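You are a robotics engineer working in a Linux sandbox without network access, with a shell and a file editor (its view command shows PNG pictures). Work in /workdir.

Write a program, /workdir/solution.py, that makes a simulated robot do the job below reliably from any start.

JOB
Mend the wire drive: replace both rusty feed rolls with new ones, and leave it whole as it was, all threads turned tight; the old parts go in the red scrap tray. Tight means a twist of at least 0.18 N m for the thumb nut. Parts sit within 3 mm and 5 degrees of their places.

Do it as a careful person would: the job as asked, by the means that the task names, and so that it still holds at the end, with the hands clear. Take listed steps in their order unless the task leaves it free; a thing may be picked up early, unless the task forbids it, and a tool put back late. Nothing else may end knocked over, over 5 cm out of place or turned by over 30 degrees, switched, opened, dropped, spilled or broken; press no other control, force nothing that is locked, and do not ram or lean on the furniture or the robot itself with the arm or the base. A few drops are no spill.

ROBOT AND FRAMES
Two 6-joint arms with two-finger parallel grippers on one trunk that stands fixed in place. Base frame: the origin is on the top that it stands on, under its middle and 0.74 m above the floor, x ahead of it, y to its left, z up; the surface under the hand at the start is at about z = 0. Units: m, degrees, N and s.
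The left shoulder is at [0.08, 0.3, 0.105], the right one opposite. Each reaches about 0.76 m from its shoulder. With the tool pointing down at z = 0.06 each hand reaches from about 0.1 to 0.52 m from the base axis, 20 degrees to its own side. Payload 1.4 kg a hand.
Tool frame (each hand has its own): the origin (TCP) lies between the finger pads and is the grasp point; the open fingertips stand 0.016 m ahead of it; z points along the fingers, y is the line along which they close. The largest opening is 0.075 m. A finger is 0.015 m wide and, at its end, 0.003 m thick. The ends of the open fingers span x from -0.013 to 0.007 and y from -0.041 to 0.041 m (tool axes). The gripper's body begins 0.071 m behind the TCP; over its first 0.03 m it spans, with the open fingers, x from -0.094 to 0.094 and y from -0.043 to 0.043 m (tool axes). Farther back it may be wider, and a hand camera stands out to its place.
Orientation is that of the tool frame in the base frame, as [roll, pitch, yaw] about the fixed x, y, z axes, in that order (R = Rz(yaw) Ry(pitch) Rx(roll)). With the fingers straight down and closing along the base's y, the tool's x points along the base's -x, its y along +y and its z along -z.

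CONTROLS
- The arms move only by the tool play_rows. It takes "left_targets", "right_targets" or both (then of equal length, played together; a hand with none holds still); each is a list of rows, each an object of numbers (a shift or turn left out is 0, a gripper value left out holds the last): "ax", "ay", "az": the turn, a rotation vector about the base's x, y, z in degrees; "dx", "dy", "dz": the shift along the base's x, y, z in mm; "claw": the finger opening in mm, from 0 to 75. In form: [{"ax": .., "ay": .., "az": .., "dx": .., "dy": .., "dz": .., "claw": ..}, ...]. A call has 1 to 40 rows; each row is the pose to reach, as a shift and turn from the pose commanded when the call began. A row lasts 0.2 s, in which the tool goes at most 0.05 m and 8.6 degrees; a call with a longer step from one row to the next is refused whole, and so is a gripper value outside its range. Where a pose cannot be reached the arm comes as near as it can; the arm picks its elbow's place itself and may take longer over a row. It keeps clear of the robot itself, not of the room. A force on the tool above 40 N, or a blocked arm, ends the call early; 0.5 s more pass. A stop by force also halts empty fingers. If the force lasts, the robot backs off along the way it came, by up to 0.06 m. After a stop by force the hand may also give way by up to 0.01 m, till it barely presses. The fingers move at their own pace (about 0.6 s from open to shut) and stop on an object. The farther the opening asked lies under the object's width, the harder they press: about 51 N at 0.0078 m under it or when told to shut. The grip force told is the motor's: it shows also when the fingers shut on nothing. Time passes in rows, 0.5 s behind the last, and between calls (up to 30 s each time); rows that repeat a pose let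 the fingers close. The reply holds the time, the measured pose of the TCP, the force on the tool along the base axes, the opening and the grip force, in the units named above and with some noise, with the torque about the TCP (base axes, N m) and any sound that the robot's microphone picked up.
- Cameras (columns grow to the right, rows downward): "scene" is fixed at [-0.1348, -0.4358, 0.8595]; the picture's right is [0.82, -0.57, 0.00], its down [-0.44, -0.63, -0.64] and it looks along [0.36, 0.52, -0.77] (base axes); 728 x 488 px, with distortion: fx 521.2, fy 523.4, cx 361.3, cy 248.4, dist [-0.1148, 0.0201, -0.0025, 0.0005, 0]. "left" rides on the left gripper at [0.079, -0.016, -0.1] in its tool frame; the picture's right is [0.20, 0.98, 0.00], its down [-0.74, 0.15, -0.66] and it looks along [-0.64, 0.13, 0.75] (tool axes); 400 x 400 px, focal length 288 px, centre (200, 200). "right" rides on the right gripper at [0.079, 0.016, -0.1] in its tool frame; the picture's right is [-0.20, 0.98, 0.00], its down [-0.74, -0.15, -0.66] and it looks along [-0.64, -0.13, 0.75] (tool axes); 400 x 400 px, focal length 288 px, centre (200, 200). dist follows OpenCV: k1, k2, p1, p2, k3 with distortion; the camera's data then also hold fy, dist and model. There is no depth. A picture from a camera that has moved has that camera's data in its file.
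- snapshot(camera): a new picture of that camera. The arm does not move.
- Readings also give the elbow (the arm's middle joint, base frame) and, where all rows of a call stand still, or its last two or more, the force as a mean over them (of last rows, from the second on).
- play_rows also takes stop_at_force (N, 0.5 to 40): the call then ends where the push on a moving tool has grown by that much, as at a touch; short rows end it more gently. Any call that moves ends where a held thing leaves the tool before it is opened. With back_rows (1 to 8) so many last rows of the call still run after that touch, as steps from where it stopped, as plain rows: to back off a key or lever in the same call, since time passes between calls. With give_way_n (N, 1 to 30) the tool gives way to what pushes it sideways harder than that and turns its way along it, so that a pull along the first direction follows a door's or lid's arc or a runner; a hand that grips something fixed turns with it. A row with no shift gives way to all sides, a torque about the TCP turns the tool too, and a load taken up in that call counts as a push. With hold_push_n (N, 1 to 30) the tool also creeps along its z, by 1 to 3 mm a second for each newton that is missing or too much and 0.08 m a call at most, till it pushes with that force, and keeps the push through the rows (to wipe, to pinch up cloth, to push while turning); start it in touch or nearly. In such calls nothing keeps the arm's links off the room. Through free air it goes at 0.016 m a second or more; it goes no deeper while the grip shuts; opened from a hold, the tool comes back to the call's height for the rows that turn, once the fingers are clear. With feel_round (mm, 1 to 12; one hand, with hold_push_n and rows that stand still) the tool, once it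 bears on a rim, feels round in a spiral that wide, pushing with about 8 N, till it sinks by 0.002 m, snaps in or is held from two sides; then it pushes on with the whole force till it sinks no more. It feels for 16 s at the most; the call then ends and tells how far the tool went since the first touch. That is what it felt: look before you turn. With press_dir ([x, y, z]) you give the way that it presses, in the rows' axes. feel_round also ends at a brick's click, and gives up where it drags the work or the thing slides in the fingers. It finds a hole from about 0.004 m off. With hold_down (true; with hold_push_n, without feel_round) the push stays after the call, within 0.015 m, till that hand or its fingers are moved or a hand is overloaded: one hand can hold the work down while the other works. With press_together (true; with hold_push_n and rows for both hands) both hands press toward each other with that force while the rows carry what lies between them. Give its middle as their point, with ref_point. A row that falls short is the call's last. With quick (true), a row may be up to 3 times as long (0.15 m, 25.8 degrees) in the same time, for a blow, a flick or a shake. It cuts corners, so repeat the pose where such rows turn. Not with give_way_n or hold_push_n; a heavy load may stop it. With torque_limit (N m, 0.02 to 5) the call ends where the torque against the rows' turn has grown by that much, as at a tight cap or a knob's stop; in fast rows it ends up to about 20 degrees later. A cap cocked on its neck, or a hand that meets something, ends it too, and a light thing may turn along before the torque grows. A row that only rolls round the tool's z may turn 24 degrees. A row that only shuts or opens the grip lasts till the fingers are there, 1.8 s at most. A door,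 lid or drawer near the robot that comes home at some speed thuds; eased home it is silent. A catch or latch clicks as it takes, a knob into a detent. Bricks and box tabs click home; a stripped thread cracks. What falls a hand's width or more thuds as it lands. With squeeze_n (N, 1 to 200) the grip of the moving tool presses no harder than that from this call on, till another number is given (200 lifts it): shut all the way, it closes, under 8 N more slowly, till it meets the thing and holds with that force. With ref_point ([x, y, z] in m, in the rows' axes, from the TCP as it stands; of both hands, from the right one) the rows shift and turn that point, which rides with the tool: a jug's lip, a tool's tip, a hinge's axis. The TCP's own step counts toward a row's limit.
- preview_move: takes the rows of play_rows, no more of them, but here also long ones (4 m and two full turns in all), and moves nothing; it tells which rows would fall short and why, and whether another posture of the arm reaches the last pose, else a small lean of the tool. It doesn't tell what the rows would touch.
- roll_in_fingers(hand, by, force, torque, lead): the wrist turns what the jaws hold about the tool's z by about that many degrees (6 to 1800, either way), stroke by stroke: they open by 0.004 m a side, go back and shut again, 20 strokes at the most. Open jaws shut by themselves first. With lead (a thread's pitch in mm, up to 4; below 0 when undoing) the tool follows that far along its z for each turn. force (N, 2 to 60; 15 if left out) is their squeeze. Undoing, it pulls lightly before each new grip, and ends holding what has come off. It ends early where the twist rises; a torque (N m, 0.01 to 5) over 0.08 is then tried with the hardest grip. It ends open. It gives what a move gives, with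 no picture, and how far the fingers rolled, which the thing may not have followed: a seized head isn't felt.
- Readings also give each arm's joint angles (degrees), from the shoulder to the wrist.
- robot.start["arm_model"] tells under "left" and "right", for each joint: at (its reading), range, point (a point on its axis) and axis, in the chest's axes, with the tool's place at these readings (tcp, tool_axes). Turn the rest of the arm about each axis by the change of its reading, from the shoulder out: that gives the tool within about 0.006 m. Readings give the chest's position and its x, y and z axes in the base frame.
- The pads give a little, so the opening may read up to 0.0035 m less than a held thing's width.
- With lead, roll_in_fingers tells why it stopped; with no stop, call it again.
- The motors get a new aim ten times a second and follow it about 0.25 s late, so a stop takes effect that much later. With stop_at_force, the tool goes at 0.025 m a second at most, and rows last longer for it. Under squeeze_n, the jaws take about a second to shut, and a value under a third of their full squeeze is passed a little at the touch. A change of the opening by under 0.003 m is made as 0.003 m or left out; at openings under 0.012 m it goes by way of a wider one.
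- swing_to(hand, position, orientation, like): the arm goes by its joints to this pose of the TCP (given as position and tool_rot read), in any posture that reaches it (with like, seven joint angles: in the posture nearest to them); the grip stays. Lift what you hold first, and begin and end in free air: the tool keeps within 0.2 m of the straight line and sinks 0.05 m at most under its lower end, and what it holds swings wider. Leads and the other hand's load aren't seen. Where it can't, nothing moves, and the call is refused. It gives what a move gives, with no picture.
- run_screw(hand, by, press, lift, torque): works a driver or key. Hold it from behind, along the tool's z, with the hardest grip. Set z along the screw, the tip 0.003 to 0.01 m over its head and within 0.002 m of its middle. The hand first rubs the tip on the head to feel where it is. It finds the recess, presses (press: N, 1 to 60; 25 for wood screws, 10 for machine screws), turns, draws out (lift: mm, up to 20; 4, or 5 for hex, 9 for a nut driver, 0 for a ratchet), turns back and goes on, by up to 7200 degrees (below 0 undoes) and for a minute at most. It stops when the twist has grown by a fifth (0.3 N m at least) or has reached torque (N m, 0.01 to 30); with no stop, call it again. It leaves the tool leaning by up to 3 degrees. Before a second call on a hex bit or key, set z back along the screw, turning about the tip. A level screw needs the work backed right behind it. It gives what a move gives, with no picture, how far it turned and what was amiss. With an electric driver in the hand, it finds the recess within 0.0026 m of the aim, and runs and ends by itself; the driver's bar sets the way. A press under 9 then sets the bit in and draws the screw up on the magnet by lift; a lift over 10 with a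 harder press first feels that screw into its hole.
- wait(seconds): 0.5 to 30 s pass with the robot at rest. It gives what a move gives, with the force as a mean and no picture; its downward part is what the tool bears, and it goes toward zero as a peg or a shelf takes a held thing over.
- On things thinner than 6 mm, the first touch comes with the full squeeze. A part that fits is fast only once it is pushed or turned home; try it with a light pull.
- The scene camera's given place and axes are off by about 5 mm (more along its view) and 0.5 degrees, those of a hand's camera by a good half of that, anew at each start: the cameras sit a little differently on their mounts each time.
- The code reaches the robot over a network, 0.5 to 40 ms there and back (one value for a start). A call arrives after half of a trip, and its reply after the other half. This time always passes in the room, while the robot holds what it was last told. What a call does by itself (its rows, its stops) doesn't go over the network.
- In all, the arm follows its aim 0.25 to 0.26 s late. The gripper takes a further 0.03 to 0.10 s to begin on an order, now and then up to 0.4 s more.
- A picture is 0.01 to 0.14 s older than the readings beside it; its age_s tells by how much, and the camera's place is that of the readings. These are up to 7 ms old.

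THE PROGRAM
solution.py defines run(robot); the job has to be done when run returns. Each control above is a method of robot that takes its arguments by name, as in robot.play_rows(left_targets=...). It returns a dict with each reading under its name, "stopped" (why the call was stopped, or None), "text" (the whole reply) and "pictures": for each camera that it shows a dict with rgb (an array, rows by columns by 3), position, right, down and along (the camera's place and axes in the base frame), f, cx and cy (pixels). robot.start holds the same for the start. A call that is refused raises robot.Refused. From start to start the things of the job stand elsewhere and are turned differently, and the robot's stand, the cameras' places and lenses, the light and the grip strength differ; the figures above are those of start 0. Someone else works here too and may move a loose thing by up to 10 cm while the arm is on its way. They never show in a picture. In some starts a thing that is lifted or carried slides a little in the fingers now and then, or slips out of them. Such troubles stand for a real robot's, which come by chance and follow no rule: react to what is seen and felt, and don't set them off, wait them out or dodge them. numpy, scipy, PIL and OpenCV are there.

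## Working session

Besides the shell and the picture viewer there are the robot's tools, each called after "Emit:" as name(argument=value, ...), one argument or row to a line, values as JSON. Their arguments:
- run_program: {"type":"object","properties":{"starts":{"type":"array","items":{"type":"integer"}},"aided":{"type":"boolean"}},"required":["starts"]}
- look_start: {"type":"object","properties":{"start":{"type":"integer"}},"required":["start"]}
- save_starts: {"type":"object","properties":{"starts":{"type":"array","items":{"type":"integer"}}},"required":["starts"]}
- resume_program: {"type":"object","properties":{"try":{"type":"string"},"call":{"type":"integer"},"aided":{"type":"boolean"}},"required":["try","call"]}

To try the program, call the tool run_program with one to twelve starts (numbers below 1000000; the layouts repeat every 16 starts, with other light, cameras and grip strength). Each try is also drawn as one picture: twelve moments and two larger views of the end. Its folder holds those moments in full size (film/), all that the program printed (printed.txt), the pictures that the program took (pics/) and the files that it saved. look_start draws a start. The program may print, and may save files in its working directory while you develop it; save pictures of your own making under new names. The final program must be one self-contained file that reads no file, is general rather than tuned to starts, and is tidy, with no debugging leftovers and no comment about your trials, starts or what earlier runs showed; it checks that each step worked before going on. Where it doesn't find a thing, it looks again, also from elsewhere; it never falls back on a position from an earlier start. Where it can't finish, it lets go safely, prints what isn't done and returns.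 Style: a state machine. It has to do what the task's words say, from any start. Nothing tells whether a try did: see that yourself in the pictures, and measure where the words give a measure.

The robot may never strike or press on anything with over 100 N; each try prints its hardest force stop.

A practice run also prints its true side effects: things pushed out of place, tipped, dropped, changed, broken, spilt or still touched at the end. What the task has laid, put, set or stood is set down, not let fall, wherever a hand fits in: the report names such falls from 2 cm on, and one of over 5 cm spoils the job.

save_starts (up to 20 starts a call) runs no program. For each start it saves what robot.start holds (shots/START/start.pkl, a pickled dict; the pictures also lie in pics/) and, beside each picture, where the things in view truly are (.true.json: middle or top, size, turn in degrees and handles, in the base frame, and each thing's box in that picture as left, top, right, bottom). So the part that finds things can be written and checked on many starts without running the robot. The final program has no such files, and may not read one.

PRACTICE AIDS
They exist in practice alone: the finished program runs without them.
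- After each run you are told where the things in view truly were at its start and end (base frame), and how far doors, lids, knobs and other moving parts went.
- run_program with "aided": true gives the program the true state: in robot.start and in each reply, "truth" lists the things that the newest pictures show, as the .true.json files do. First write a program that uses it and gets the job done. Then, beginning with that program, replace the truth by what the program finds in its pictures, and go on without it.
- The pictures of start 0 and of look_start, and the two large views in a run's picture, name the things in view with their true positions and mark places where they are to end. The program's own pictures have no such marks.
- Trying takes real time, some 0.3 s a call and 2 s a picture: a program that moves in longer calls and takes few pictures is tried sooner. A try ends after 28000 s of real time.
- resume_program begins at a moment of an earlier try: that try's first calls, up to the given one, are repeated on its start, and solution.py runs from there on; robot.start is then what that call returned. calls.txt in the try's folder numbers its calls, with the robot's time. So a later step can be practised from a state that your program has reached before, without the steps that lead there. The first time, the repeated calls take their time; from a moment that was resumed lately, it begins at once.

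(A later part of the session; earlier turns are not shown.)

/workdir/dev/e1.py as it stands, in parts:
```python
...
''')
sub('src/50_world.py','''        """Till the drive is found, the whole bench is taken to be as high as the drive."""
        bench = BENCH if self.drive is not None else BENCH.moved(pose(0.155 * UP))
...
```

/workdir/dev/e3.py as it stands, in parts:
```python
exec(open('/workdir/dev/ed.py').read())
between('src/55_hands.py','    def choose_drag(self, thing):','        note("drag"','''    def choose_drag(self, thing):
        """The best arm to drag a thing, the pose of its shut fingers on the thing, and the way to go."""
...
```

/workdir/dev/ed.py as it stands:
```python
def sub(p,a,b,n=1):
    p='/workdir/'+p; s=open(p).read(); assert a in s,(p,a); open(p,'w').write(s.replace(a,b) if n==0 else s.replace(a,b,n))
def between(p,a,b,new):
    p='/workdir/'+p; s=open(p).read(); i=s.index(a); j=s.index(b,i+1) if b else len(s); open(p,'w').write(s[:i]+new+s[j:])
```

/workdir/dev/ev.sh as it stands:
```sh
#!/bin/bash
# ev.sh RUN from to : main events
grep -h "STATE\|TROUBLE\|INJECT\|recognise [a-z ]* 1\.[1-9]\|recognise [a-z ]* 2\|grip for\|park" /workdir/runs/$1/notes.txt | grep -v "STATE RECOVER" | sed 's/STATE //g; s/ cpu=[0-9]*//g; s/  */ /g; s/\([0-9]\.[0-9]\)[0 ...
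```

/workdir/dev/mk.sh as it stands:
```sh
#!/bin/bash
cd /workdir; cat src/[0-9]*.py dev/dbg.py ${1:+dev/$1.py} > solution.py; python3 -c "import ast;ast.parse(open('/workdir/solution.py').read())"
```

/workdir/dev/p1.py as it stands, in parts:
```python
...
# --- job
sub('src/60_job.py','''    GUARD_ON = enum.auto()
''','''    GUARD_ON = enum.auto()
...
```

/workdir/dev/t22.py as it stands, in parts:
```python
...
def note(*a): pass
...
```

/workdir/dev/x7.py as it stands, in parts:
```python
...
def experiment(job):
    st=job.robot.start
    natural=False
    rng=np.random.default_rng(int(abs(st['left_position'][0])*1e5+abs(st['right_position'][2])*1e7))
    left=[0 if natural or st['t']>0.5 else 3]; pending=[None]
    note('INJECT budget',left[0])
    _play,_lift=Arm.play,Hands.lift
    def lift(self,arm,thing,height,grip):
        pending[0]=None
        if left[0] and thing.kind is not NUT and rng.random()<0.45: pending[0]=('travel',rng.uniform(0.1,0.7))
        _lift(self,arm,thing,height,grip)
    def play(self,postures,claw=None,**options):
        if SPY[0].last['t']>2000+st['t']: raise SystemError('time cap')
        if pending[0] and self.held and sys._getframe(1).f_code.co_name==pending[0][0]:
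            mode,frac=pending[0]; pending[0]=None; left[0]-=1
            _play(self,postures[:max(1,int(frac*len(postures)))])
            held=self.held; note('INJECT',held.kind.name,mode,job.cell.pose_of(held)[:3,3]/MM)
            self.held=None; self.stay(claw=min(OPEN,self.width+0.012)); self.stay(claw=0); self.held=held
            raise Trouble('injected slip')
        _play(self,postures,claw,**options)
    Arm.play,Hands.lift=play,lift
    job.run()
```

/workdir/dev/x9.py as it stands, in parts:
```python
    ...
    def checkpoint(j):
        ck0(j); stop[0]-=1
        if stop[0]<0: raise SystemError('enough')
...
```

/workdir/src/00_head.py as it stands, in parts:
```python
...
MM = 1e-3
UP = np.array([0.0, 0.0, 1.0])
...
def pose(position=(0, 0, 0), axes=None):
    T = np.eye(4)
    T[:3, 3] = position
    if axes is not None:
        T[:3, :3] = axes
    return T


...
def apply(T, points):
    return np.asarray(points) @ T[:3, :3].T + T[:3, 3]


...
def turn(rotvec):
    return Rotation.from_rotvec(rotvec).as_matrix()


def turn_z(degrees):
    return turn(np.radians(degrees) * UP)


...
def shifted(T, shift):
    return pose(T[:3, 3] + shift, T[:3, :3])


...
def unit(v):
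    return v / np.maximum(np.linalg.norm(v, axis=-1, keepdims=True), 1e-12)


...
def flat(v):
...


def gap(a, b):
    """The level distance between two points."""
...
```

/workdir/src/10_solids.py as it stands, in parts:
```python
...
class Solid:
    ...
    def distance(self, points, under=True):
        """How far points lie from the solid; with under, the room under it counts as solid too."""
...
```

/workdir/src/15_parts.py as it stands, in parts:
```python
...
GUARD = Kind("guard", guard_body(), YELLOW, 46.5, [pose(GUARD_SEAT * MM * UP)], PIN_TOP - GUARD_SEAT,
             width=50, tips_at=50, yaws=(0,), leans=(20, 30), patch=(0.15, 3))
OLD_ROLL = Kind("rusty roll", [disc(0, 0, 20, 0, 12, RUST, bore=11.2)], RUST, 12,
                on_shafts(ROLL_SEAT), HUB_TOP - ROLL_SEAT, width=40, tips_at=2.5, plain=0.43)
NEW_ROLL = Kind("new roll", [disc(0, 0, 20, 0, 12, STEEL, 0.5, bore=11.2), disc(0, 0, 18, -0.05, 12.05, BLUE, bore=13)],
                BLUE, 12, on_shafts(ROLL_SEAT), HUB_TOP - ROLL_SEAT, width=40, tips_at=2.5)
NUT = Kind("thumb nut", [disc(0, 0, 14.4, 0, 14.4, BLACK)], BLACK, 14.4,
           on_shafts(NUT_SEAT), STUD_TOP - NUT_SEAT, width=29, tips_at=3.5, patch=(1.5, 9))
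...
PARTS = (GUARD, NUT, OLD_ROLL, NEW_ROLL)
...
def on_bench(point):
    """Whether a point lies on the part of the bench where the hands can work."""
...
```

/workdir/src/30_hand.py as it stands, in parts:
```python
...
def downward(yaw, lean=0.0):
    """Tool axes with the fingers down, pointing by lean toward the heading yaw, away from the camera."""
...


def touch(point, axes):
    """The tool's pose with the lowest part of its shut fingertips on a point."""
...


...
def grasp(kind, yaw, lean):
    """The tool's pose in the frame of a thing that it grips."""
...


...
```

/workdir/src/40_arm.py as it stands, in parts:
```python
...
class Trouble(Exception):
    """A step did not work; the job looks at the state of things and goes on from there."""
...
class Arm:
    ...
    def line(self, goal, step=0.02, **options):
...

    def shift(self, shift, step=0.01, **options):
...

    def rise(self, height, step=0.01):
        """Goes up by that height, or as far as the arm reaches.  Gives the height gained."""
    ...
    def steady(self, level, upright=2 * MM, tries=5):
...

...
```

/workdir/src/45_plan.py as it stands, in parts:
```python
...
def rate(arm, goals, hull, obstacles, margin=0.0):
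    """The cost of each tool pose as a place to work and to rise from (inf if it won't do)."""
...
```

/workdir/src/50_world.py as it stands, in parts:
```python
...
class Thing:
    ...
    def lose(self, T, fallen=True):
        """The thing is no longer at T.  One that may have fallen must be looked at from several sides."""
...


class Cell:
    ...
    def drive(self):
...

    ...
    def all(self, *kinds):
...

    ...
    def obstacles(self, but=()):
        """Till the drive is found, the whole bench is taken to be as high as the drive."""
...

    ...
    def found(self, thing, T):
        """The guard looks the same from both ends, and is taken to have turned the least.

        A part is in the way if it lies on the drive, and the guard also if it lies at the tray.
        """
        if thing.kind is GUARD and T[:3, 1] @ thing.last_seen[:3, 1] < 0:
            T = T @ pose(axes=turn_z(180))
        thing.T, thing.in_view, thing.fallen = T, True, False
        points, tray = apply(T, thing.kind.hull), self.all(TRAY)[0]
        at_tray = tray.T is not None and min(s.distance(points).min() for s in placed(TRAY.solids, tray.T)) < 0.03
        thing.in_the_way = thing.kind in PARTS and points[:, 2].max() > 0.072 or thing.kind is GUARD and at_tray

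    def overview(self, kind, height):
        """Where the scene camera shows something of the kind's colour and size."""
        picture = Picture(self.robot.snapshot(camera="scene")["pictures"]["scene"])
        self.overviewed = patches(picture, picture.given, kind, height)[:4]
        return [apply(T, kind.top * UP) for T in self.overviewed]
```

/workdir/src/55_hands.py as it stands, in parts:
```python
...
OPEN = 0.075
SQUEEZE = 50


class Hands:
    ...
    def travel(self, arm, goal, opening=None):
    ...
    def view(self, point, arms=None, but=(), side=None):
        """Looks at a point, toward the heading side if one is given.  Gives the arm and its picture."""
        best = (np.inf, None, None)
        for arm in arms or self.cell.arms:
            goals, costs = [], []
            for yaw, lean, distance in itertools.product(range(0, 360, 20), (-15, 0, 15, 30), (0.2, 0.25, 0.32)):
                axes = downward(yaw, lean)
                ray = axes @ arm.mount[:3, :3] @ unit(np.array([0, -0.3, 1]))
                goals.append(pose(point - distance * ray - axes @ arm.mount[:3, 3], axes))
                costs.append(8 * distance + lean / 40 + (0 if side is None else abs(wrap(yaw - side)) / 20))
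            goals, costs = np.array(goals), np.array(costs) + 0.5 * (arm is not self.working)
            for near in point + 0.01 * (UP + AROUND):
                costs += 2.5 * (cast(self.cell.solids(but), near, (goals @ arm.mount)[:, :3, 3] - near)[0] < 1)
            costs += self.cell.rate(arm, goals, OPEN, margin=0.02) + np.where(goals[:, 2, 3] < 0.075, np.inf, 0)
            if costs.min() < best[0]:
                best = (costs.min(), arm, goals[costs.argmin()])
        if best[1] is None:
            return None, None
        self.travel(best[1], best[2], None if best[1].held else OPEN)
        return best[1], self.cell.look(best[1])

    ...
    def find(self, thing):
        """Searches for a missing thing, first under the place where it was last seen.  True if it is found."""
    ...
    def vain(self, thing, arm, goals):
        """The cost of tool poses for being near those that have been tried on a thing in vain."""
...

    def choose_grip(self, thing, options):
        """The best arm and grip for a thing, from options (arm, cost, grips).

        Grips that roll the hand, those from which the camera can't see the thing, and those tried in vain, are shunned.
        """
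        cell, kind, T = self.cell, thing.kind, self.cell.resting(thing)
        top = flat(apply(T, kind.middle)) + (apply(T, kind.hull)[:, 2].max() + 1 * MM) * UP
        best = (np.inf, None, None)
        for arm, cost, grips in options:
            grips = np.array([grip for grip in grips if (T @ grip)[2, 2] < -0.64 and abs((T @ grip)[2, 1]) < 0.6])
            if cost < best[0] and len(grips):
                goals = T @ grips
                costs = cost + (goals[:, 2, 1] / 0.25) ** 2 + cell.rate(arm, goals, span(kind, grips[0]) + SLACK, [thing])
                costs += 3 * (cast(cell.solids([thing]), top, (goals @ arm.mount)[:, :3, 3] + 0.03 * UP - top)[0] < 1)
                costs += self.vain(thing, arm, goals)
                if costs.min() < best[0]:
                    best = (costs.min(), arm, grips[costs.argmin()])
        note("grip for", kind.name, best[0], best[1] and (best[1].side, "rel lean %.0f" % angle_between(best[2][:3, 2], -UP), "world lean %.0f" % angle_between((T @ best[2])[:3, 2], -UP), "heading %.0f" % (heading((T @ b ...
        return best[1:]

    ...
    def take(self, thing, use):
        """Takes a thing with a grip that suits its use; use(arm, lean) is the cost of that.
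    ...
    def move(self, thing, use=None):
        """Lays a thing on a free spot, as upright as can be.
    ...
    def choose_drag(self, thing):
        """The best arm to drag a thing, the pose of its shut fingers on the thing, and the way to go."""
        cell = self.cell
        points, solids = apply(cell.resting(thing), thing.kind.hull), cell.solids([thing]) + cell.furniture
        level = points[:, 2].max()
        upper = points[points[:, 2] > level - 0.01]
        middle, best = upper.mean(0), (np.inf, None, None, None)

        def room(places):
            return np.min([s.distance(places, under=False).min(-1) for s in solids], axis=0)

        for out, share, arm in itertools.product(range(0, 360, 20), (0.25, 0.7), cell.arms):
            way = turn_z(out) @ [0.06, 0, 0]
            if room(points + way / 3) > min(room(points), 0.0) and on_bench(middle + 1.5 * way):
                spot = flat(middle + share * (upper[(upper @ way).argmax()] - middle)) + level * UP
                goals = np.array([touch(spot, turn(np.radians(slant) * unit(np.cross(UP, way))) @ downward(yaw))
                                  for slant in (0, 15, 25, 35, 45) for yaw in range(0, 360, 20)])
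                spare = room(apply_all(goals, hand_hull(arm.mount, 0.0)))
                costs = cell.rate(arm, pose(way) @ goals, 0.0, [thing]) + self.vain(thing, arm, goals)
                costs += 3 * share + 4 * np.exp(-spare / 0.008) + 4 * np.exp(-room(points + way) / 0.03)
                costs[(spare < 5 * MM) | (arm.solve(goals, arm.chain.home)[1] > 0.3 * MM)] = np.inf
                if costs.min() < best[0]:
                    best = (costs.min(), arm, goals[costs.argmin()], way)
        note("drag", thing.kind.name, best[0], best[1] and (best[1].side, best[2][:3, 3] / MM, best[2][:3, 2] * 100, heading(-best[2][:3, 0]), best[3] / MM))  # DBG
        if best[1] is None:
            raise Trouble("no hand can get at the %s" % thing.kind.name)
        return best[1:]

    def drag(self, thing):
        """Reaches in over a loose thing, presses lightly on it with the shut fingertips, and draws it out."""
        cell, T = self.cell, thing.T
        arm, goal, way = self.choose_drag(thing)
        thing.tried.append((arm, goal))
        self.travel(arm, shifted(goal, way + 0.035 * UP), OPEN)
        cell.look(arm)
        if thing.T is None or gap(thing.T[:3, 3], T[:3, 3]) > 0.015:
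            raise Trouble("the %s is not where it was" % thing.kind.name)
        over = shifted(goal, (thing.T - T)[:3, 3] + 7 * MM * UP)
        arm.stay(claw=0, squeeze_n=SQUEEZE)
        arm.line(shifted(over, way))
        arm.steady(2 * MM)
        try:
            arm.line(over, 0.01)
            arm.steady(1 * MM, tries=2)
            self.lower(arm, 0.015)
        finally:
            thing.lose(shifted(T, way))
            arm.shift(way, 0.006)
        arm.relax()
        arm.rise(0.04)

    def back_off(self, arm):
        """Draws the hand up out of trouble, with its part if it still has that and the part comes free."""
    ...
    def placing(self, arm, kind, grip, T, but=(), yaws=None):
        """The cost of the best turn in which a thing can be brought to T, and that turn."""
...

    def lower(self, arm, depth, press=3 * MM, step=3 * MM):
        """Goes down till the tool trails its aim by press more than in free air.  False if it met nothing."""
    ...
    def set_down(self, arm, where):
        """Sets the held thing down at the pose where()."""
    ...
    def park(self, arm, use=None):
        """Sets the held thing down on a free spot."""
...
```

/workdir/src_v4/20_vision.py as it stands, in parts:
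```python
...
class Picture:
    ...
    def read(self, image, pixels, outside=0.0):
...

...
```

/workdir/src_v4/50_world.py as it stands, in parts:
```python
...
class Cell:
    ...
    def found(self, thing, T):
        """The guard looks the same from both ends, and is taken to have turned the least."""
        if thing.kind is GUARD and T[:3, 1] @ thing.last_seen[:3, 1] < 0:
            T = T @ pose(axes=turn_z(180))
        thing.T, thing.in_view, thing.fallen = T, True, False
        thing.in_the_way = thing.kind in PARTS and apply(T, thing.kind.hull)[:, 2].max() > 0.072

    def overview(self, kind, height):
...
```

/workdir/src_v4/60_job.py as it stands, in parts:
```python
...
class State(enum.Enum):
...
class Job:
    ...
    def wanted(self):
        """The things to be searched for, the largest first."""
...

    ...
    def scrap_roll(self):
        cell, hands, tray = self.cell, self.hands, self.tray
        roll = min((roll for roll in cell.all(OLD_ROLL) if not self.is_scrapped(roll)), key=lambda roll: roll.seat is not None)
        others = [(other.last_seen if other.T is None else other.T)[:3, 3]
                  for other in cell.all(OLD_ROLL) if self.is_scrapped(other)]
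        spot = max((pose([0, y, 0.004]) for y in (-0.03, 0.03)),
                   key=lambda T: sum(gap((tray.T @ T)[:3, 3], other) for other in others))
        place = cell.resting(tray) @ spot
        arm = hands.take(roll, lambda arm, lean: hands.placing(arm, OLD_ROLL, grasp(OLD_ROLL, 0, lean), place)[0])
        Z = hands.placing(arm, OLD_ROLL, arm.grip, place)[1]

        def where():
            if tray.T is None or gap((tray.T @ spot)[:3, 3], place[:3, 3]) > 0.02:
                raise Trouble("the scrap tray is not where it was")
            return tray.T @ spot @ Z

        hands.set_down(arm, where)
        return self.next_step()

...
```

```bash
cd /workdir && cat > dev/e4.py <<'E'
exec(open('/workdir/dev/ed.py').read())
sub('src/55_hands.py','(0.25, 0.7), cell.arms','(0.2, 0.55), cell.arms')
sub('src/55_hands.py','self.lower(arm, 0.015)','self.lower(arm, 0.018, 6 * MM)')
E
python3 dev/e4.py; cat > dev/x10.py <<'E'
def experiment(job):
    """Pushes a roll against the drive or an arm's foot, then has it taken."""
    st=job.robot.start; cell,hands=job.cell,job.hands
    rng=np.random.default_rng(int(abs(st['left_position'][0])*1e5+abs(st['right_position'][2])*1e7))
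    def until(stop):
        n=0
        while not stop() and n<14:
            checkpoint(job); n+=1
            try: job.state=getattr(job,job.state.name.lower())()
            except Trouble as t:
                note('TROUBLE',job.state.name,t); job.state=State.RECOVER
    until(lambda: job.state is State.NUT_OFF)
    for k in range(3):
        roll=cell.all(NEW_ROLL)[k%2]
        try:
            arm=hands.take(roll,lambda a,l:0.0)
            for _ in range(40):
                side=rng.choice(3)
                local,out=[((-0.0226-0.02,rng.uniform(-.07,.07)),180),((rng.uniform(-0.02,0.09),0.0747+0.02),90),((rng.uniform(-0.02,0.09),-0.0747-0.02),-90)][side]
                u=cell.drive[:3,:3]@turn_z(out)[:,0]; target=flat(apply(cell.drive,[*local,0]))
                place=pose(target+0.04*u)
                if min(s.distance(np.array([place[:3,3],place[:3,3]+0.04*u])).min() for s in cell.obstacles()[:-1])<0.03: continue
                c,Z=hands.placing(arm,NEW_ROLL,arm.grip,place)
                goals=np.array([touch(target+0.021*u+0.004*UP,turn(np.radians(s)*unit(np.cross(UP,u)))@downward(y)) for s in (15,25,35,45) for y in range(0,360,20)])
                cs=[(cell.rate(a,goals,0.0)+cell.rate(a,pose(0.055*u)@goals,0.0)) for a in cell.arms]
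                j=int(np.argmin([x.min() for x in cs]))
                if c<np.inf and cs[j].min()<np.inf: break
            else: hands.park(arm); continue
            hands.set_down(arm,lambda: place@Z)
            a=cell.arms[j]; g=goals[cs[j].argmin()]
            hands.travel(a,shifted(g,0.055*u+0.04*UP),0.0); a.line(shifted(g,0.055*u)); a.steady(1*MM,1*MM); a.line(g,0.005); a.steady(1*MM,1*MM,2); a.shift(0.04*u); a.rise(0.04)
            roll.lose(pose(target)); note('INJECT pushed to',target/MM,'side',side)
            hands.find(roll)
            for _ in range(4):
                try:
                    if job.wanted(): hands.find(job.wanted()[0])
                    arm=hands.take(roll,lambda a,l:0.0); note('INJECT got it'); hands.park(arm); break
                except Trouble as t: note('TROUBLE',t); hands.back_off(hands.working)
        except Trouble as t:
            note('TROUBLE setup',t); job.state=State.RECOVER; until(lambda: job.state is State.NUT_OFF)
E
dev/mk.sh x10
```

```text
(no output)
```

Emit:
run_program(
  starts=[0,1,3,4,5,7],
  aided=true,
)

```text
start 0: the program ran to its end; ended at 631 s after 329 calls; force stops 0; side effects: none; picture: runs/036_start0/film.png
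truly, at the start (base frame, m): new feed roll middle [0.147, -0.223, 0.006], turned -41.0 degrees; new feed roll middle [0.163, -0.049, 0.006], turned 6.0 degrees; roll guard middle [0.238, 0.0, 0.111], turned -90.0 degrees; scrap top [0.32, 0.3, 0.004], turned -90.0 degrees; red scrap tray middle [0.32, 0.3, 0.015], turned -90.0 degrees; peg board middle [0.25, -0.27, 0.01], turned -90.0 degrees; leaflet middle [0.625, 0.11, 0.133], turned -100.0 degrees
truly, at the end (base frame, m): new feed roll middle [0.439, 0.46, 0.006], turned -98.0 degrees; new feed roll middle [0.251, -0.502, 0.006], turned 130.0 degrees; thumb nut middle [0.254, 0.033, 0.111], turned -90.0 degrees; thumb nut middle [0.254, -0.033, 0.111], turned -90.0 degrees; roll guard middle [0.264, 0.525, 0.033], turned -7.0 degrees; rusty feed roll middle [0.254, 0.033, 0.096], turned -90.0 degrees; rusty feed roll middle [0.254, -0.033, 0.096], turned -90.0 degrees; scrap top [0.32, 0.3, 0.004], turned -90.0 degrees; peg board middle [0.25, -0.27, 0.01], turned -90.0 degrees; red scrap tray middle [0.32, 0.3, 0.015], turned -90.0 degrees

start 1: the program ran to its end; ended at 615 s after 324 calls; force stops 0; side effects: none; picture: runs/036_start1/film.png
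truly, at the start (base frame, m): new feed roll middle [0.433, -0.29, 0.006], turned 124.0 degrees; new feed roll middle [0.286, -0.463, 0.006], turned -33.0 degrees; roll guard middle [0.288, -0.05, 0.111], turned -90.0 degrees; scrap top [0.37, 0.25, 0.004], turned -90.0 degrees; red scrap tray middle [0.37, 0.25, 0.015], turned -90.0 degrees; peg board middle [0.3, -0.32, 0.01], turned -90.0 degrees; leaflet middle [0.67, -0.036, 0.133], turned -96.0 degrees
truly, at the end (base frame, m): new feed roll middle [0.267, 0.474, 0.006], turned -27.0 degrees; new feed roll middle [0.224, 0.191, 0.006], turned -33.0 degrees; thumb nut middle [0.304, -0.017, 0.111], turned -90.0 degrees; thumb nut middle [0.304, -0.083, 0.111], turned -90.0 degrees; roll guard middle [0.317, -0.312, 0.04], turned -58.0 degrees; rusty feed roll middle [0.304, -0.017, 0.096], turned -90.0 degrees; rusty feed roll middle [0.304, -0.083, 0.096], turned -90.0 degrees; scrap top [0.37, 0.25, 0.004], turned -90.0 degrees; red scrap tray middle [0.37, 0.25, 0.015], turned -90.0 degrees; peg board middle [0.3, -0.319, 0.01], turned -90.0 degrees

start 3: the program ran to its end; ended at 366 s after 205 calls; force stops 0; side effects: none; picture: runs/036_start3/film.png
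truly, at the start (base frame, m): new feed roll middle [0.427, -0.239, 0.006], turned 134.0 degrees; new feed roll middle [0.227, -0.132, 0.006], turned -162.0 degrees; roll guard middle [0.288, 0.0, 0.111], turned -90.0 degrees; rusty feed roll middle [0.304, 0.033, 0.096], turned -90.0 degrees; rusty feed roll middle [0.304, -0.033, 0.096], turned -90.0 degrees; scrap top [0.37, 0.3, 0.004], turned -90.0 degrees; red scrap tray middle [0.37, 0.3, 0.015], turned -90.0 degrees; peg board middle [0.3, -0.27, 0.01], turned -90.0 degrees; leaflet middle [0.628, 0.013, 0.133], turned -105.0 degrees
truly, at the end (base frame, m): new feed roll middle [0.236, -0.479, 0.006], turned -104.0 degrees; new feed roll middle [0.148, 0.047, 0.006], turned -143.0 degrees; thumb nut middle [0.304, 0.033, 0.111], turned -90.0 degrees; thumb nut middle [0.304, -0.033, 0.111], turned -90.0 degrees; roll guard middle [0.301, 0.52, 0.033], turned -9.0 degrees; rusty feed roll middle [0.304, 0.033, 0.096], turned -90.0 degrees; rusty feed roll middle [0.304, -0.033, 0.096], turned -90.0 degrees; peg board middle [0.3, -0.27, 0.01], turned -90.0 degrees; red scrap tray middle [0.37, 0.3, 0.015], turned -90.0 degrees

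start 4: the program ran to its end; ended at 578 s after 295 calls; force stops 0; side effects: none; picture: runs/036_start4/film.png
truly, at the start (base frame, m): new feed roll middle [0.213, -0.101, 0.006], turned 35.0 degrees; new feed roll middle [0.172, -0.007, 0.006], turned 85.0 degrees; roll guard middle [0.238, 0.05, 0.111], turned -90.0 degrees; rusty feed roll middle [0.254, 0.017, 0.096], turned -90.0 degrees; scrap top [0.32, 0.35, 0.004], turned -90.0 degrees; red scrap tray middle [0.32, 0.35, 0.015], turned -90.0 degrees; peg board middle [0.25, -0.22, 0.01], turned -90.0 degrees; leaflet middle [0.55, -0.02, 0.133], turned -99.0 degrees
truly, at the end (base frame, m): new feed roll middle [0.371, -0.458, 0.006], turned -143.0 degrees; new feed roll middle [0.466, 0.562, 0.006], turned -11.0 degrees; thumb nut middle [0.254, 0.083, 0.111], turned -90.0 degrees; thumb nut middle [0.254, 0.017, 0.111], turned -90.0 degrees; roll guard middle [0.246, 0.547, 0.033], turned -1.0 degrees; rusty feed roll middle [0.254, 0.083, 0.096], turned -90.0 degrees; rusty feed roll middle [0.254, 0.017, 0.096], turned -90.0 degrees; scrap top [0.318, 0.352, 0.004], turned -91.0 degrees; red scrap tray middle [0.318, 0.352, 0.015], turned -91.0 degrees; peg board middle [0.25, -0.22, 0.01], turned -90.0 degrees

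start 5: the program ran to its end; ended at 786 s after 339 calls; force stops 0; side effects: none; picture: runs/036_start5/film.png
truly, at the start (base frame, m): new feed roll middle [0.274, -0.376, 0.006], turned -124.0 degrees; new feed roll middle [0.457, -0.363, 0.014], turned -132.0 degrees; roll guard middle [0.288, -0.1, 0.111], turned -90.0 degrees; scrap top [0.37, 0.2, 0.004], turned -90.0 degrees; peg board middle [0.409, -0.344, 0.01], turned -83.0 degrees; red scrap tray middle [0.37, 0.2, 0.015], turned -90.0 degrees; leaflet middle [0.609, 0.008, 0.133], turned -72.0 degrees
truly, at the end (base frame, m): new feed roll middle [0.159, 0.049, 0.006], turned -79.0 degrees; thumb nut middle [0.304, -0.067, 0.111], turned -90.0 degrees; thumb nut middle [0.304, -0.133, 0.111], turned -90.0 degrees; roll guard middle [0.216, -0.53, 0.033], turned 180.0 degrees; rusty feed roll middle [0.304, -0.067, 0.096], turned -90.0 degrees; rusty feed roll middle [0.304, -0.133, 0.096], turned -90.0 degrees; scrap top [0.37, 0.2, 0.004], turned -90.0 degrees; red scrap tray middle [0.37, 0.2, 0.015], turned -90.0 degrees; leaflet middle [0.609, 0.008, 0.133], turned -72.0 degrees

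start 7: the program ran to its end; ended at 707 s after 365 calls; force stops 0; side effects: none; picture: runs/036_start7/film.png
truly, at the start (base frame, m): new feed roll middle [0.236, -0.023, 0.006], turned 72.0 degrees; new feed roll middle [0.114, -0.113, 0.006], turned 166.0 degrees; roll guard middle [0.288, 0.1, 0.111], turned -90.0 degrees; scrap top [0.37, 0.4, 0.004], turned -90.0 degrees; red scrap tray middle [0.37, 0.4, 0.015], turned -90.0 degrees; peg board middle [0.3, -0.17, 0.01], turned -90.0 degrees; leaflet middle [0.622, 0.18, 0.133], turned -76.0 degrees
truly, at the end (base frame, m): new feed roll middle [0.222, 0.285, 0.006], turned 164.0 degrees; new feed roll middle [0.159, 0.065, 0.006], turned -82.0 degrees; thumb nut middle [0.304, 0.133, 0.111], turned -90.0 degrees; thumb nut middle [0.304, 0.067, 0.111], turned -90.0 degrees; roll guard middle [0.22, 0.487, 0.033], turned -110.0 degrees; rusty feed roll middle [0.304, 0.133, 0.096], turned -90.0 degrees; rusty feed roll middle [0.304, 0.067, 0.096], turned -90.0 degrees; scrap top [0.37, 0.4, 0.004], turned -90.0 degrees; red scrap tray middle [0.37, 0.4, 0.015], turned -90.0 degrees; peg board middle [0.3, -0.17, 0.01], turned -90.0 degrees; leaflet middle [0.622, 0.18, 0.133], turned -76.0 degrees
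```

```bash
cd /workdir && cp dev/solution_clean_033.py solution.py; for s in 0 1 3 4 5 7; do echo "== $s"; grep -h "INJECT\|TROUBLE\|drag \|recognise new" runs/036_start$s/notes.txt | sed 's/  */ /g; s/\([0-9]\.[0-9]\)[0-9]\{4,\}/\1/g; s/ | [^|]* at / at /; s/array//g; s/np.float64//' | cut -c1-130; done
```

```text
== 0
#66 TROUBLE setup there is less room round the new roll than it seemed
#80 recognise new roll 1.74 0.88 t3 h-3 at [161.6 -45.2 6.5] tilt 3 err [-1.4 3.8 0.5] t0
#118 INJECT pushed to [195.1 30.3 0. ] side 0
#128 recognise new roll 1.78 0.92 t1 h-24 at [197. 32.4 2.9] tilt 1 err [ 2. 2.4 -3.1] t0
#163 drag new roll 5.1 ('left', ([190.2, 43.7, 26.2]), ([ 43.9, -36.9, -81.9]), (-138.2), ([-46. , 38.6, 0. ]))
#191 recognise new roll 1.75 0.89 t1 h20 at [153.1 64.1 3. ] tilt 1 err [ 0.1 3.1 -3. ] t0
#207 INJECT got it
#258 INJECT pushed to [195.9 -57. 0. ] side 0
#268 recognise new roll 1.75 0.89 t1 h17 at [196.4 -64.2 1.4] tilt 1 err [ 1.4 3.8 -4.6] t0
#268 drag new roll 4.5 ('right', ([194.7, -69.9, 29.1]), ([ 19.8, 16.6, -96.6]), (179.0), ([-46. , -38.6, 0. ]))
#297 recognise new roll 1.79 0.93 t2 h-33 at [154.6 -90. 3.6] tilt 2 err [-0.4 5. -2.4] t0
#313 INJECT got it
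== 1
#105 INJECT pushed to [312.3 55.6 0. ] side 1
#116 recognise new roll 1.74 0.90 t2 h-6 at [316.1 56.5 2.7] tilt 2 err [ 1.1 8.5 -3.3] t0
#116 drag new roll 3.0 ('left', ([318.8, 69.6, 26.8]), ([ 10. , -56.5, -81.9]), (1.7), ([-10.4, 59.1, 0. ]))
#140 recognise new roll 1.80 0.95 t2 h-19 at [311. 104.2 0.4] tilt 2 err [-5. 9.2 -5.6] t0
#155 INJECT got it
#204 INJECT pushed to [313.4 53.5 0. ] side 1
#215 recognise new roll 1.73 0.88 t0 h6 at [316.9 51.9 2.6] tilt 0 err [ 3.9 6.9 -3.4] t0
#215 drag new roll 3.6 ('left', ([320.2, 65.1, 25.9]), ([ 10. , -56.5, -81.9]), (1.7), ([-10.4, 59.1, 0. ]))
#240 recognise new roll 1.78 0.93 t2 h13 at [306.4 100.4 1. ] tilt 2 err [-3.6 9.4 -5. ] t0
#254 INJECT got it
#255 TROUBLE stopped in row 5 (left hand): the held thing left the tool; the commanded pose is now the measured one
#270 recognise new roll 1.77 0.93 t5 h23 at [292.5 101.4 2.9] tilt 5 err [-5.5 7.4 -3.1] t0
#286 INJECT got it
== 3
#122 INJECT pushed to [ 359. -104.3 0. ] side 2
#132 recognise new roll 1.67 0.83 t1 h56 at [369. -99.2 4.5] tilt 1 err [-8. -3.2 -1.5] t0
#132 drag new roll 2.3 ('right', ([ 370.7, -114.3, 24.4]), ([ 12.3, 69.6, -70.7]), (-2.8), ([-10.4, -59.1, 0. ]))
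#156 recognise new roll 1.78 0.92 t2 h-63 at [ 359.2 -141.2 3.4] tilt 2 err [-11.8 -2.2 -2.6] t0
#167 INJECT got it
== 4
#79 TROUBLE setup the new roll is not where it was
#122 INJECT pushed to [311.1 -46.4 0. ] side 2
#133 recognise new roll 1.72 0.88 t1 h43 at [293.4 -54.2 3.8] tilt 1 err [-1.6 0.8 -2.2] t0
#133 drag new roll 2.5 ('right', ([298.4, -59.8, 28.9]), ([-21.1, 36.6, -90.6]), (-81.8), ([ 30., -52., 0.]))
#157 recognise new roll 1.77 0.92 t4 h-9 at [ 312.7 -100.5 1. ] tilt 4 err [-8.3 -0.5 -5. ] t0
#177 INJECT got it
#229 INJECT pushed to [300.1 144.7 0. ] side 1
#240 recognise new roll 1.79 0.96 t1 h-49 at [305. 145.8 3.1] tilt 1 err [ 1. -2.2 -2.9] t0
#240 drag new roll 2.8 ('left', ([307.4, 158.7, 26.3]), ([ 10. , -56.5, -81.9]), (1.7), ([-10.4, 59.1, 0. ]))
#265 recognise new roll 1.77 0.93 t8 h-106 at [291.5 195. 1.3] tilt 8 err [-5.5 -1. -4.7] t0
#283 INJECT got it
== 5
#131 TROUBLE setup the new roll is not where it was
#145 recognise new roll 1.80 0.94 t4 h99 at [ 258.2 -303.2 2.1] tilt 4 err [ 1.2 9.8 -3.9] t0
#179 INJECT pushed to [ 332.3 -182.9 0. ] side 2
#189 recognise new roll 1.68 0.84 t1 h23 at [ 333.4 -181.2 2.6] tilt 1 err [ 5.4 12.8 -3.4] t0
#189 drag new roll 3.2 ('right', ([ 335.8, -195.3, 25.6]), ([ 12.3, 69.6, -70.7]), (12.2), ([-10.4, -59.1, 0. ]))
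#213 recognise new roll 1.80 0.95 t1 h-17 at [ 322.9 -232.3 1.8] tilt 1 err [ 2.9 10.7 -4.2] t0
#224 INJECT got it
#275 INJECT pushed to [278.7 6. 0. ] side 1
#285 recognise new roll 1.67 0.83 t0 h-28 at [273.7 4. 2.6] tilt 0 err [ 3.7 9. -3.4] t0
#285 drag new roll 3.2 ('right', ([267.5, 8. , 28.3]), ([ 32.4, -27.2, -90.6]), (118.1), ([-46. , 38.6, 0. ]))
#313 recognise new roll 1.80 0.96 t1 h138 at [234.6 37.7 1.8] tilt 1 err [ 2.6 9.7 -4.2] t0
#326 INJECT got it
== 7
#111 INJECT pushed to [246.7 151.1 0. ] side 0
#122 recognise new roll 1.74 0.88 t1 h28 at [240.7 135.7 2.9] tilt 1 err [ 3.7 -5.3 -3.1] t0
#122 drag new roll 2.5 ('left', ([231. , 136.5, 27.8]), ([ 39.7, 14.5, -90.6]), (-97.6), ([-56.4, -20.5, 0. ]))
#149 recognise new roll 1.77 0.93 t1 h25 at [193.4 119.4 3. ] tilt 1 err [ 2.4 -5.6 -3. ] t0
#160 INJECT got it
#209 INJECT pushed to [246.9 95.9 0. ] side 0
#219 recognise new roll 1.76 0.92 t1 h4 at [247.5 90.3 2.8] tilt 1 err [ 3.5 -4.7 -3.2] t0
#219 drag new roll 3.1 ('left', ([235.1, 86.2, 26.1]), ([ 57.4, -0. , -81.9]), (-81.7), ([-60., 0., 0.]))
#245 recognise new roll 1.77 0.93 t1 h30 at [196.8 85.8 3.6] tilt 1 err [ 0.8 -5.2 -2.4] t0
#258 INJECT got it
#304 INJECT pushed to [363.7 190.6 0. ] side 1
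#315 recognise new roll 1.77 0.93 t1 h-50 at [373.3 189.3 3.4] tilt 1 err [ 3.3 -4.7 -2.6] t0
#315 drag new roll 2.5 ('left', ([376.7, 202.4, 26.4]), ([ 10. , -56.5, -81.9]), (1.7), ([-10.4, 59.1, 0. ]))
#340 recognise new roll 1.80 0.95 t3 h43 at [362.7 234. 1.3] tilt 3 err [-1.3 -5. -4.7] t0
#352 INJECT got it
```

```bash
cd /workdir && echo 7 > dev/nstates.txt; dev/mk.sh x9
```

```text
(no output)
```

Emit:
resume_program(
  try="032_start165",
  call=101,
  aided=true,
)

```text
start 165: the program ran to its end; ended at 719 s after 270 calls; force stops 0; side effects: none; picture: runs/037_start165/film.png
truly, at the start (base frame, m): new feed roll middle [0.274, -0.376, 0.006], turned -124.0 degrees; new feed roll middle [0.457, -0.363, 0.014], turned -132.0 degrees; thumb nut middle [0.304, -0.067, 0.111], turned -90.0 degrees; thumb nut middle [0.304, -0.133, 0.111], turned -90.0 degrees; roll guard middle [0.288, -0.1, 0.111], turned -90.0 degrees; rusty feed roll middle [0.304, -0.067, 0.096], turned -90.0 degrees; rusty feed roll middle [0.304, -0.133, 0.096], turned -90.0 degrees; scrap top [0.37, 0.2, 0.004], turned -90.0 degrees; peg board middle [0.409, -0.344, 0.01], turned -83.0 degrees; red scrap tray middle [0.37, 0.2, 0.015], turned -90.0 degrees; leaflet middle [0.609, 0.008, 0.133], turned -72.0 degrees
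truly, at the end (base frame, m): new feed roll middle [0.274, -0.376, 0.006], turned -124.0 degrees; new feed roll middle [0.457, -0.363, 0.014], turned -132.0 degrees; thumb nut middle [0.151, -0.021, 0.009], turned -170.0 degrees; thumb nut middle [0.295, -0.281, 0.009], turned 99.0 degrees; roll guard middle [0.235, -0.545, 0.033], turned -180.0 degrees; rusty feed roll middle [0.369, 0.231, 0.01], turned -90.0 degrees; rusty feed roll middle [0.376, 0.165, 0.01], turned -68.0 degrees; scrap top [0.37, 0.2, 0.004], turned -90.0 degrees; red scrap tray middle [0.37, 0.2, 0.015], turned -90.0 degrees; leaflet middle [0.609, 0.008, 0.133], turned -72.0 degrees; peg board middle [0.409, -0.344, 0.01], turned -82.0 degrees
restored (np.float64(9.999999999998899e-05), '/workdir/runs/032_start165/ck_101.pkl', 101)
Traceback (most recent call last):
  File "solution.py", line 2526, in run
    (globals().get('experiment') or Job.run)(job)
    ~~~~~~~~~~~~~~~~~~~~~~~~~~~~~~~~~~~~~~~~^^^^^
  File "solution.py", line 2539, in experiment
    job.run()
    ~~~~~~~^^
  File "solution.py", line 2252, in run
    checkpoint(self)  # DBG
    ~~~~~~~~~~^^^^^^
  File "solution.py", line 2537, in checkpoint
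    if stop[0]<0: raise SystemError('enough')
                  ^^^^^^^^^^^^^^^^^^^^^^^^^^^
SystemError: enough
```

Emit:
resume_program(
  try="032_start171",
  call=117,
  aided=true,
)

```text
start 171: the program ran to its end; ended at 784 s after 314 calls; force stops 0; side effects: none; picture: runs/038_start171/film.png
truly, at the start (base frame, m): new feed roll middle [0.114, -0.105, 0.006], turned 7.0 degrees; new feed roll middle [0.336, 0.03, 0.006], turned -165.0 degrees; roll guard middle [0.188, 0.1, 0.111], turned -90.0 degrees; scrap top [0.27, 0.4, 0.004], turned -90.0 degrees; red scrap tray middle [0.27, 0.4, 0.015], turned -90.0 degrees; peg board middle [0.2, -0.17, 0.01], turned -90.0 degrees; leaflet middle [0.54, 0.025, 0.133], turned -82.0 degrees
truly, at the end (base frame, m): new feed roll middle [0.336, 0.03, 0.006], turned -165.0 degrees; thumb nut middle [0.224, 0.56, 0.009], turned -78.0 degrees; roll guard middle [0.32, 0.429, 0.033], turned -50.0 degrees; rusty feed roll middle [0.439, 0.54, 0.006], turned -26.0 degrees; rusty feed roll middle [0.204, 0.067, 0.096], turned -90.0 degrees; scrap top [0.27, 0.4, 0.004], turned -90.0 degrees; red scrap tray middle [0.27, 0.4, 0.015], turned -90.0 degrees; peg board middle [0.2, -0.17, 0.01], turned -90.0 degrees
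restored (np.float64(0.00040000000000001146), '/workdir/runs/032_start171/ck_117.pkl', 117)
SCRAP_ROLL: the left hand fell short on its way
Traceback (most recent call last):
  File "solution.py", line 2526, in run
    (globals().get('experiment') or Job.run)(job)
    ~~~~~~~~~~~~~~~~~~~~~~~~~~~~~~~~~~~~~~~~^^^^^
  File "solution.py", line 2539, in experiment
    job.run()
    ~~~~~~~^^
  File "solution.py", line 2252, in run
    checkpoint(self)  # DBG
    ~~~~~~~~~~^^^^^^
  File "solution.py", line 2537, in checkpoint
    if stop[0]<0: raise SystemError('enough')
                  ^^^^^^^^^^^^^^^^^^^^^^^^^^^
SystemError: enough
```

Emit:
resume_program(
  try="032_start168",
  call=308,
  aided=true,
)

```text
start 168: the program ran to its end; ended at 610 s after 41 calls; force stops 0; side effects: wd worn0 was dropped, not set down; picture: runs/039_start168/film.png
truly, at the start (base frame, m): new feed roll middle [0.297, -0.144, 0.006], turned -52.0 degrees; new feed roll middle [0.086, -0.119, 0.006], turned 172.0 degrees; roll guard middle [0.188, 0.0, 0.111], turned -90.0 degrees; scrap top [0.27, 0.3, 0.004], turned -90.0 degrees; red scrap tray middle [0.27, 0.3, 0.015], turned -90.0 degrees; peg board middle [0.2, -0.27, 0.01], turned -90.0 degrees; leaflet middle [0.552, 0.015, 0.133], turned -94.0 degrees
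truly, at the end (base frame, m): new feed roll middle [0.297, -0.144, 0.006], turned -52.0 degrees; new feed roll middle [0.086, -0.119, 0.006], turned 172.0 degrees; thumb nut middle [0.398, 0.423, 0.009], turned -85.0 degrees; thumb nut middle [0.246, -0.498, 0.009], turned 46.0 degrees; roll guard middle [0.256, 0.522, 0.033], turned -7.0 degrees; rusty feed roll middle [0.144, 0.283, 0.006], turned 62.0 degrees; scrap top [0.27, 0.3, 0.004], turned -90.0 degrees; red scrap tray middle [0.27, 0.3, 0.015], turned -90.0 degrees; leaflet middle [0.552, 0.015, 0.133], turned -94.0 degrees; peg board middle [0.2, -0.27, 0.01], turned -90.0 degrees
restored (np.float64(0.00020000000000000573), '/workdir/runs/032_start168/ck_308.pkl', 308)
SCRAP_ROLL: there is no free way for the left hand
SCRAP_ROLL: there is no free way for the left hand
Traceback (most recent call last):
  File "solution.py", line 2526, in run
    (globals().get('experiment') or Job.run)(job)
    ~~~~~~~~~~~~~~~~~~~~~~~~~~~~~~~~~~~~~~~~^^^^^
  File "solution.py", line 2539, in experiment
    job.run()
    ~~~~~~~^^
  File "solution.py", line 2252, in run
    checkpoint(self)  # DBG
    ~~~~~~~~~~^^^^^^
  File "solution.py", line 2537, in checkpoint
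    if stop[0]<0: raise SystemError('enough')
                  ^^^^^^^^^^^^^^^^^^^^^^^^^^^
SystemError: enough
```

```bash
cd /workdir && cp dev/solution_clean_033.py solution.py; for r in 037_start165 038_start171 039_start168; do echo "== $r"; dev/ev.sh $r; grep -h "drag " runs/$r/notes.txt; done
```

```text
== 037_start165
#101 FIND_PARTS t=299
#111 recognise guard 1.74 0.95 t55 h-34 at [ 431.3 -315.8 36.5] tilt 55 err [4.3 1.2 0.5] t56
#111 FIND_PARTS t=326
#121 recognise new roll 1.76 0.91 t25 h13 at [ 461.1 -362.6 9.2] tilt 25 err [ 4.1 0.4 -4.8] t26
#121 CLEAR_DRIVE t=349
#121 grip for guard 8.2 (right, r60, w9, h-40, 0.05)
#135 park guard [ 240. -540. 0.] -89.1 tilt 0
#146 NUT_OFF t=382
#217 park nut [160. -20. 0.] 70.3 tilt 0
#229 NUT_OFF t=513
#305 park nut [ 300. -280. 0.] -31.6 tilt 0
#318 SCRAP_ROLL t=650
#318 grip for rusty roll 3.0 (left, r10, w10, h-60, 0.04)
#346 SCRAP_ROLL t=686
#346 grip for rusty roll 3.9 (left, r30, w30, h-70, 0.04)
#371 ROLL_ON t=719
== 038_start171
#117 FIND_PARTS t=330
#127 recognise guard 1.82 0.98 t2 h-78 at [318.5 428.2 31. ] tilt 2 err [-1.5 -0.8 -2. ] t0
#127 FIND_PARTS t=352
#131 NUT_OFF t=363
#208 park nut [140. 560. 0.] 74.5 tilt 0
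#220 NUT_OFF t=502
#296 park nut [220. 560. 0.] 59.7 tilt 0
#308 SCRAP_ROLL t=640
#308 grip for rusty roll inf None
#308 grip for rusty roll 0.8 (left, r0, w0, h-80, 0.04)
#321 park rusty roll [400. 540. 0.] 35.9 tilt 0
#335 grip for rusty roll inf None
#335 grip for rusty roll 2.8 (left, r0, w0, h56, 0.04)
#347 park rusty roll [440. 540. 0.] 32.9 tilt 0
#360 grip for rusty roll inf None
#360 grip for rusty roll 3.1 (left, r0, w0, h3, 0.04)
#373 park rusty roll [400. 540. 0.] 35.9 tilt 0
#386 grip for rusty roll inf None
#386 grip for rusty roll 2.8 (left, r0, w0, h56, 0.04)
#398 park rusty roll [440. 540. 0.] -2.0 tilt 0
#410 grip for rusty roll inf None
#410 grip for rusty roll 3.0 (left, r0, w0, h8, 0.04)
#417 TROUBLE SCRAP_ROLL the left hand fell short on its way
#421 FIND_PARTS t=766
#431 recognise rusty roll 1.52 0.90 t1 h-113 at [438.6 541.9 3.6] tilt 1 err [-0.4 1.9 -2.4] t0
#431 SCRAP_ROLL t=784
== 039_start168
#308 FIND_PARTS t=535
#319 recognise rusty roll 1.58 0.88 t1 h-59 at [146.1 294.2 4.9] tilt 1 err [ 2.1 11.2 -1.1] t0
#319 SCRAP_ROLL t=558
#319 grip for rusty roll 8.1 (left, r15, w15, h46, 0.04)
#320 TROUBLE SCRAP_ROLL there is no free way for the left hand
#324 FIND_PARTS t=569
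#334 recognise rusty roll 1.61 0.89 t1 h-116 at [148.4 292.5 5.9] tilt 1 err [ 4.4 9.5 -0.1] t0
#334 SCRAP_ROLL t=584
#334 grip for rusty roll 12.0 (left, r15, w14, h44, 0.04)
#335 TROUBLE SCRAP_ROLL there is no free way for the left hand
#339 FIND_PARTS t=595
#349 recognise rusty roll 1.59 0.88 t0 h-78 at [148.7 291.1 7.7] tilt 0 err [4.7 8.1 1.7] t0
#349 SCRAP_ROLL t=610
```

```bash
cd /workdir && cat > dev/e5.py <<'E'
exec(open('/workdir/dev/ed.py').read())
sub('src/50_world.py','''        """The guard looks the same from both ends, and is taken to have turned the least.

        A part is in the way if it lies on the drive, and the guard also if it lies at the tray.
        """
''','''        """The guard looks the same from both ends, and is taken to have turned the least."""
''')
between('src/50_world.py','        points, tray = apply(T','\n    def overview','''        thing.in_the_way = thing.kind in PARTS and apply(T, thing.kind.hull)[:, 2].max() > 0.072
''')
sub('src/60_job.py','''        arm = hands.take(roll, lambda arm, lean: hands.placing(arm, OLD_ROLL, grasp(OLD_ROLL, 0, lean), place)[0])
        Z = hands.placing(arm, OLD_ROLL, arm.grip, place)[1]

        def where():''','''
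        def use(arm, lean):
            return hands.placing(arm, OLD_ROLL, grasp(OLD_ROLL, 0, lean), place)[0]

        if all(use(arm, lean) == np.inf for arm in cell.arms for lean in OLD_ROLL.leans):
            lying = [thing for thing in cell.all(GUARD, NUT, NEW_ROLL) if thing.T is not None]
            hands.move(min(lying, key=lambda thing: gap(thing.T[:3, 3], place[:3, 3]) - thing.kind.radius))
            raise Trouble("the way to the scrap tray had to be cleared")
        arm = hands.take(roll, use)
        Z = hands.placing(arm, OLD_ROLL, arm.grip, place)[1]

        def where():''')
sub('src/55_hands.py','''        Grips that roll the hand, those from which the camera can't see the thing, and those tried in vain, are shunned.
''','''        Grips that roll the hand, those from which the camera can't see the thing, and those tried in vain, are shunned.
        For a loose thing, none is better than a very awkward one.
''')
sub('src/55_hands.py','''                costs += self.vain(thing, arm, goals)
''','''                costs += self.vain(thing, arm, goals)
                costs[(costs > cost + AWKWARD) & (thing.seat is None)] = np.inf
''')
sub('src/55_hands.py','SQUEEZE = 50\n','SQUEEZE = 50\nAWKWARD = 12\n')
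sub('src/55_hands.py','''            if room(points + way / 3) > min(room(points), 0.0) and on_bench(middle + 1.5 * way):''','''            if thing.seat is None and room(points + way / 3) > min(room(points), 0.0) and on_bench(middle + 1.5 * way):''')
sub('src/55_hands.py','''        if best[1] is None:
            raise Trouble("no hand''','''        if best[1] is None:
            thing.tried = []
            raise Trouble("no hand''')
E
python3 dev/e5.py; grep -h "grip for" runs/02[89]_*/notes.txt runs/03[0-2]_*/notes.txt | grep -v inf | sed 's/.*grip for //; s/ (.*//' | awk '{c=$NF; k=int(c); h[k]++} END{for(i=0;i<22;i++) printf "%d:%d ",i,h[i]; print ""}'; dev/mk.sh x9
```

```text
0:25 1:196 2:89 3:106 4:66 5:24 6:11 7:5 8:4 9:3 10:6 11:2 12:2 13:0 14:1 15:0 16:1 17:1 18:0 19:0 20:0 21:0 
```

Emit:
resume_program(
  try="038_start171",
  call=308,
  aided=true,
)

```text
start 171: the program ran to its end; ended at 848 s after 163 calls; force stops 0; side effects: none; picture: runs/040_start171/film.png
truly, at the start (base frame, m): new feed roll middle [0.114, -0.105, 0.006], turned 7.0 degrees; new feed roll middle [0.336, 0.03, 0.006], turned -165.0 degrees; roll guard middle [0.188, 0.1, 0.111], turned -90.0 degrees; scrap top [0.27, 0.4, 0.004], turned -90.0 degrees; red scrap tray middle [0.27, 0.4, 0.015], turned -90.0 degrees; peg board middle [0.2, -0.17, 0.01], turned -90.0 degrees; leaflet middle [0.54, 0.025, 0.133], turned -82.0 degrees
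truly, at the end (base frame, m): new feed roll middle [0.204, 0.133, 0.096], turned 12.0 degrees; new feed roll middle [0.318, 0.013, 0.006], turned -165.0 degrees; thumb nut middle [0.143, 0.559, 0.009], turned -72.0 degrees; thumb nut middle [0.224, 0.56, 0.009], turned -78.0 degrees; roll guard middle [0.404, 0.539, 0.033], turned -19.0 degrees; rusty feed roll middle [0.27, 0.427, 0.01], turned 80.0 degrees; rusty feed roll middle [0.269, 0.37, 0.01], turned 31.0 degrees; scrap top [0.27, 0.4, 0.004], turned -90.0 degrees; leaflet middle [0.54, 0.025, 0.133], turned -82.0 degrees; red scrap tray middle [0.27, 0.4, 0.015], turned -90.0 degrees; peg board middle [0.2, -0.17, 0.01], turned -90.0 degrees
restored (np.float64(0.00019999999999997797), '/workdir/runs/038_start171/ck_308.pkl', 308)
SCRAP_ROLL: the way to the scrap tray had to be cleared
ROLL_ON: stopped in row 7 (right hand): the held thing left the tool; the commanded pose is now the measured one
Traceback (most recent call last):
  File "solution.py", line 2533, in run
    (globals().get('experiment') or Job.run)(job)
    ~~~~~~~~~~~~~~~~~~~~~~~~~~~~~~~~~~~~~~~~^^^^^
  File "solution.py", line 2546, in experiment
    job.run()
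    ~~~~~~~^^
  File "solution.py", line 2251, in run
    checkpoint(self)  # DBG
    ~~~~~~~~~~^^^^^^
  File "solution.py", line 2544, in checkpoint
    if stop[0]<0: raise SystemError('enough')
                  ^^^^^^^^^^^^^^^^^^^^^^^^^^^
SystemError: enough
```

Emit:
resume_program(
  try="039_start168",
  call=319,
  aided=true,
)

```text
start 168: the program ran to its end; ended at 625 s after 33 calls; force stops 0; side effects: wd worn0 was dropped, not set down; picture: runs/041_start168/film.png
truly, at the start (base frame, m): new feed roll middle [0.297, -0.144, 0.006], turned -52.0 degrees; new feed roll middle [0.086, -0.119, 0.006], turned 172.0 degrees; roll guard middle [0.188, 0.0, 0.111], turned -90.0 degrees; scrap top [0.27, 0.3, 0.004], turned -90.0 degrees; red scrap tray middle [0.27, 0.3, 0.015], turned -90.0 degrees; peg board middle [0.2, -0.27, 0.01], turned -90.0 degrees; leaflet middle [0.552, 0.015, 0.133], turned -94.0 degrees
truly, at the end (base frame, m): new feed roll middle [0.297, -0.144, 0.006], turned -52.0 degrees; new feed roll middle [0.086, -0.119, 0.006], turned 172.0 degrees; thumb nut middle [0.398, 0.423, 0.009], turned -85.0 degrees; thumb nut middle [0.246, -0.498, 0.009], turned 46.0 degrees; roll guard middle [0.256, 0.522, 0.033], turned -7.0 degrees; rusty feed roll middle [0.144, 0.283, 0.006], turned 62.0 degrees; rusty feed roll middle [0.204, -0.033, 0.096], turned -90.0 degrees; scrap top [0.27, 0.3, 0.004], turned -90.0 degrees; red scrap tray middle [0.27, 0.3, 0.015], turned -90.0 degrees; peg board middle [0.2, -0.27, 0.01], turned -90.0 degrees
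restored (np.float64(0.00010000000000001674), '/workdir/runs/039_start168/ck_319.pkl', 319)
SCRAP_ROLL: there is no free way for the left hand
SCRAP_ROLL: there is no free way for the left hand
SCRAP_ROLL: the left hand fell short on its way
Traceback (most recent call last):
  File "solution.py", line 2533, in run
    (globals().get('experiment') or Job.run)(job)
    ~~~~~~~~~~~~~~~~~~~~~~~~~~~~~~~~~~~~~~~~^^^^^
  File "solution.py", line 2546, in experiment
    job.run()
    ~~~~~~~^^
  File "solution.py", line 2251, in run
    checkpoint(self)  # DBG
    ~~~~~~~~~~^^^^^^
  File "solution.py", line 2544, in checkpoint
    if stop[0]<0: raise SystemError('enough')
                  ^^^^^^^^^^^^^^^^^^^^^^^^^^^
SystemError: enough
```

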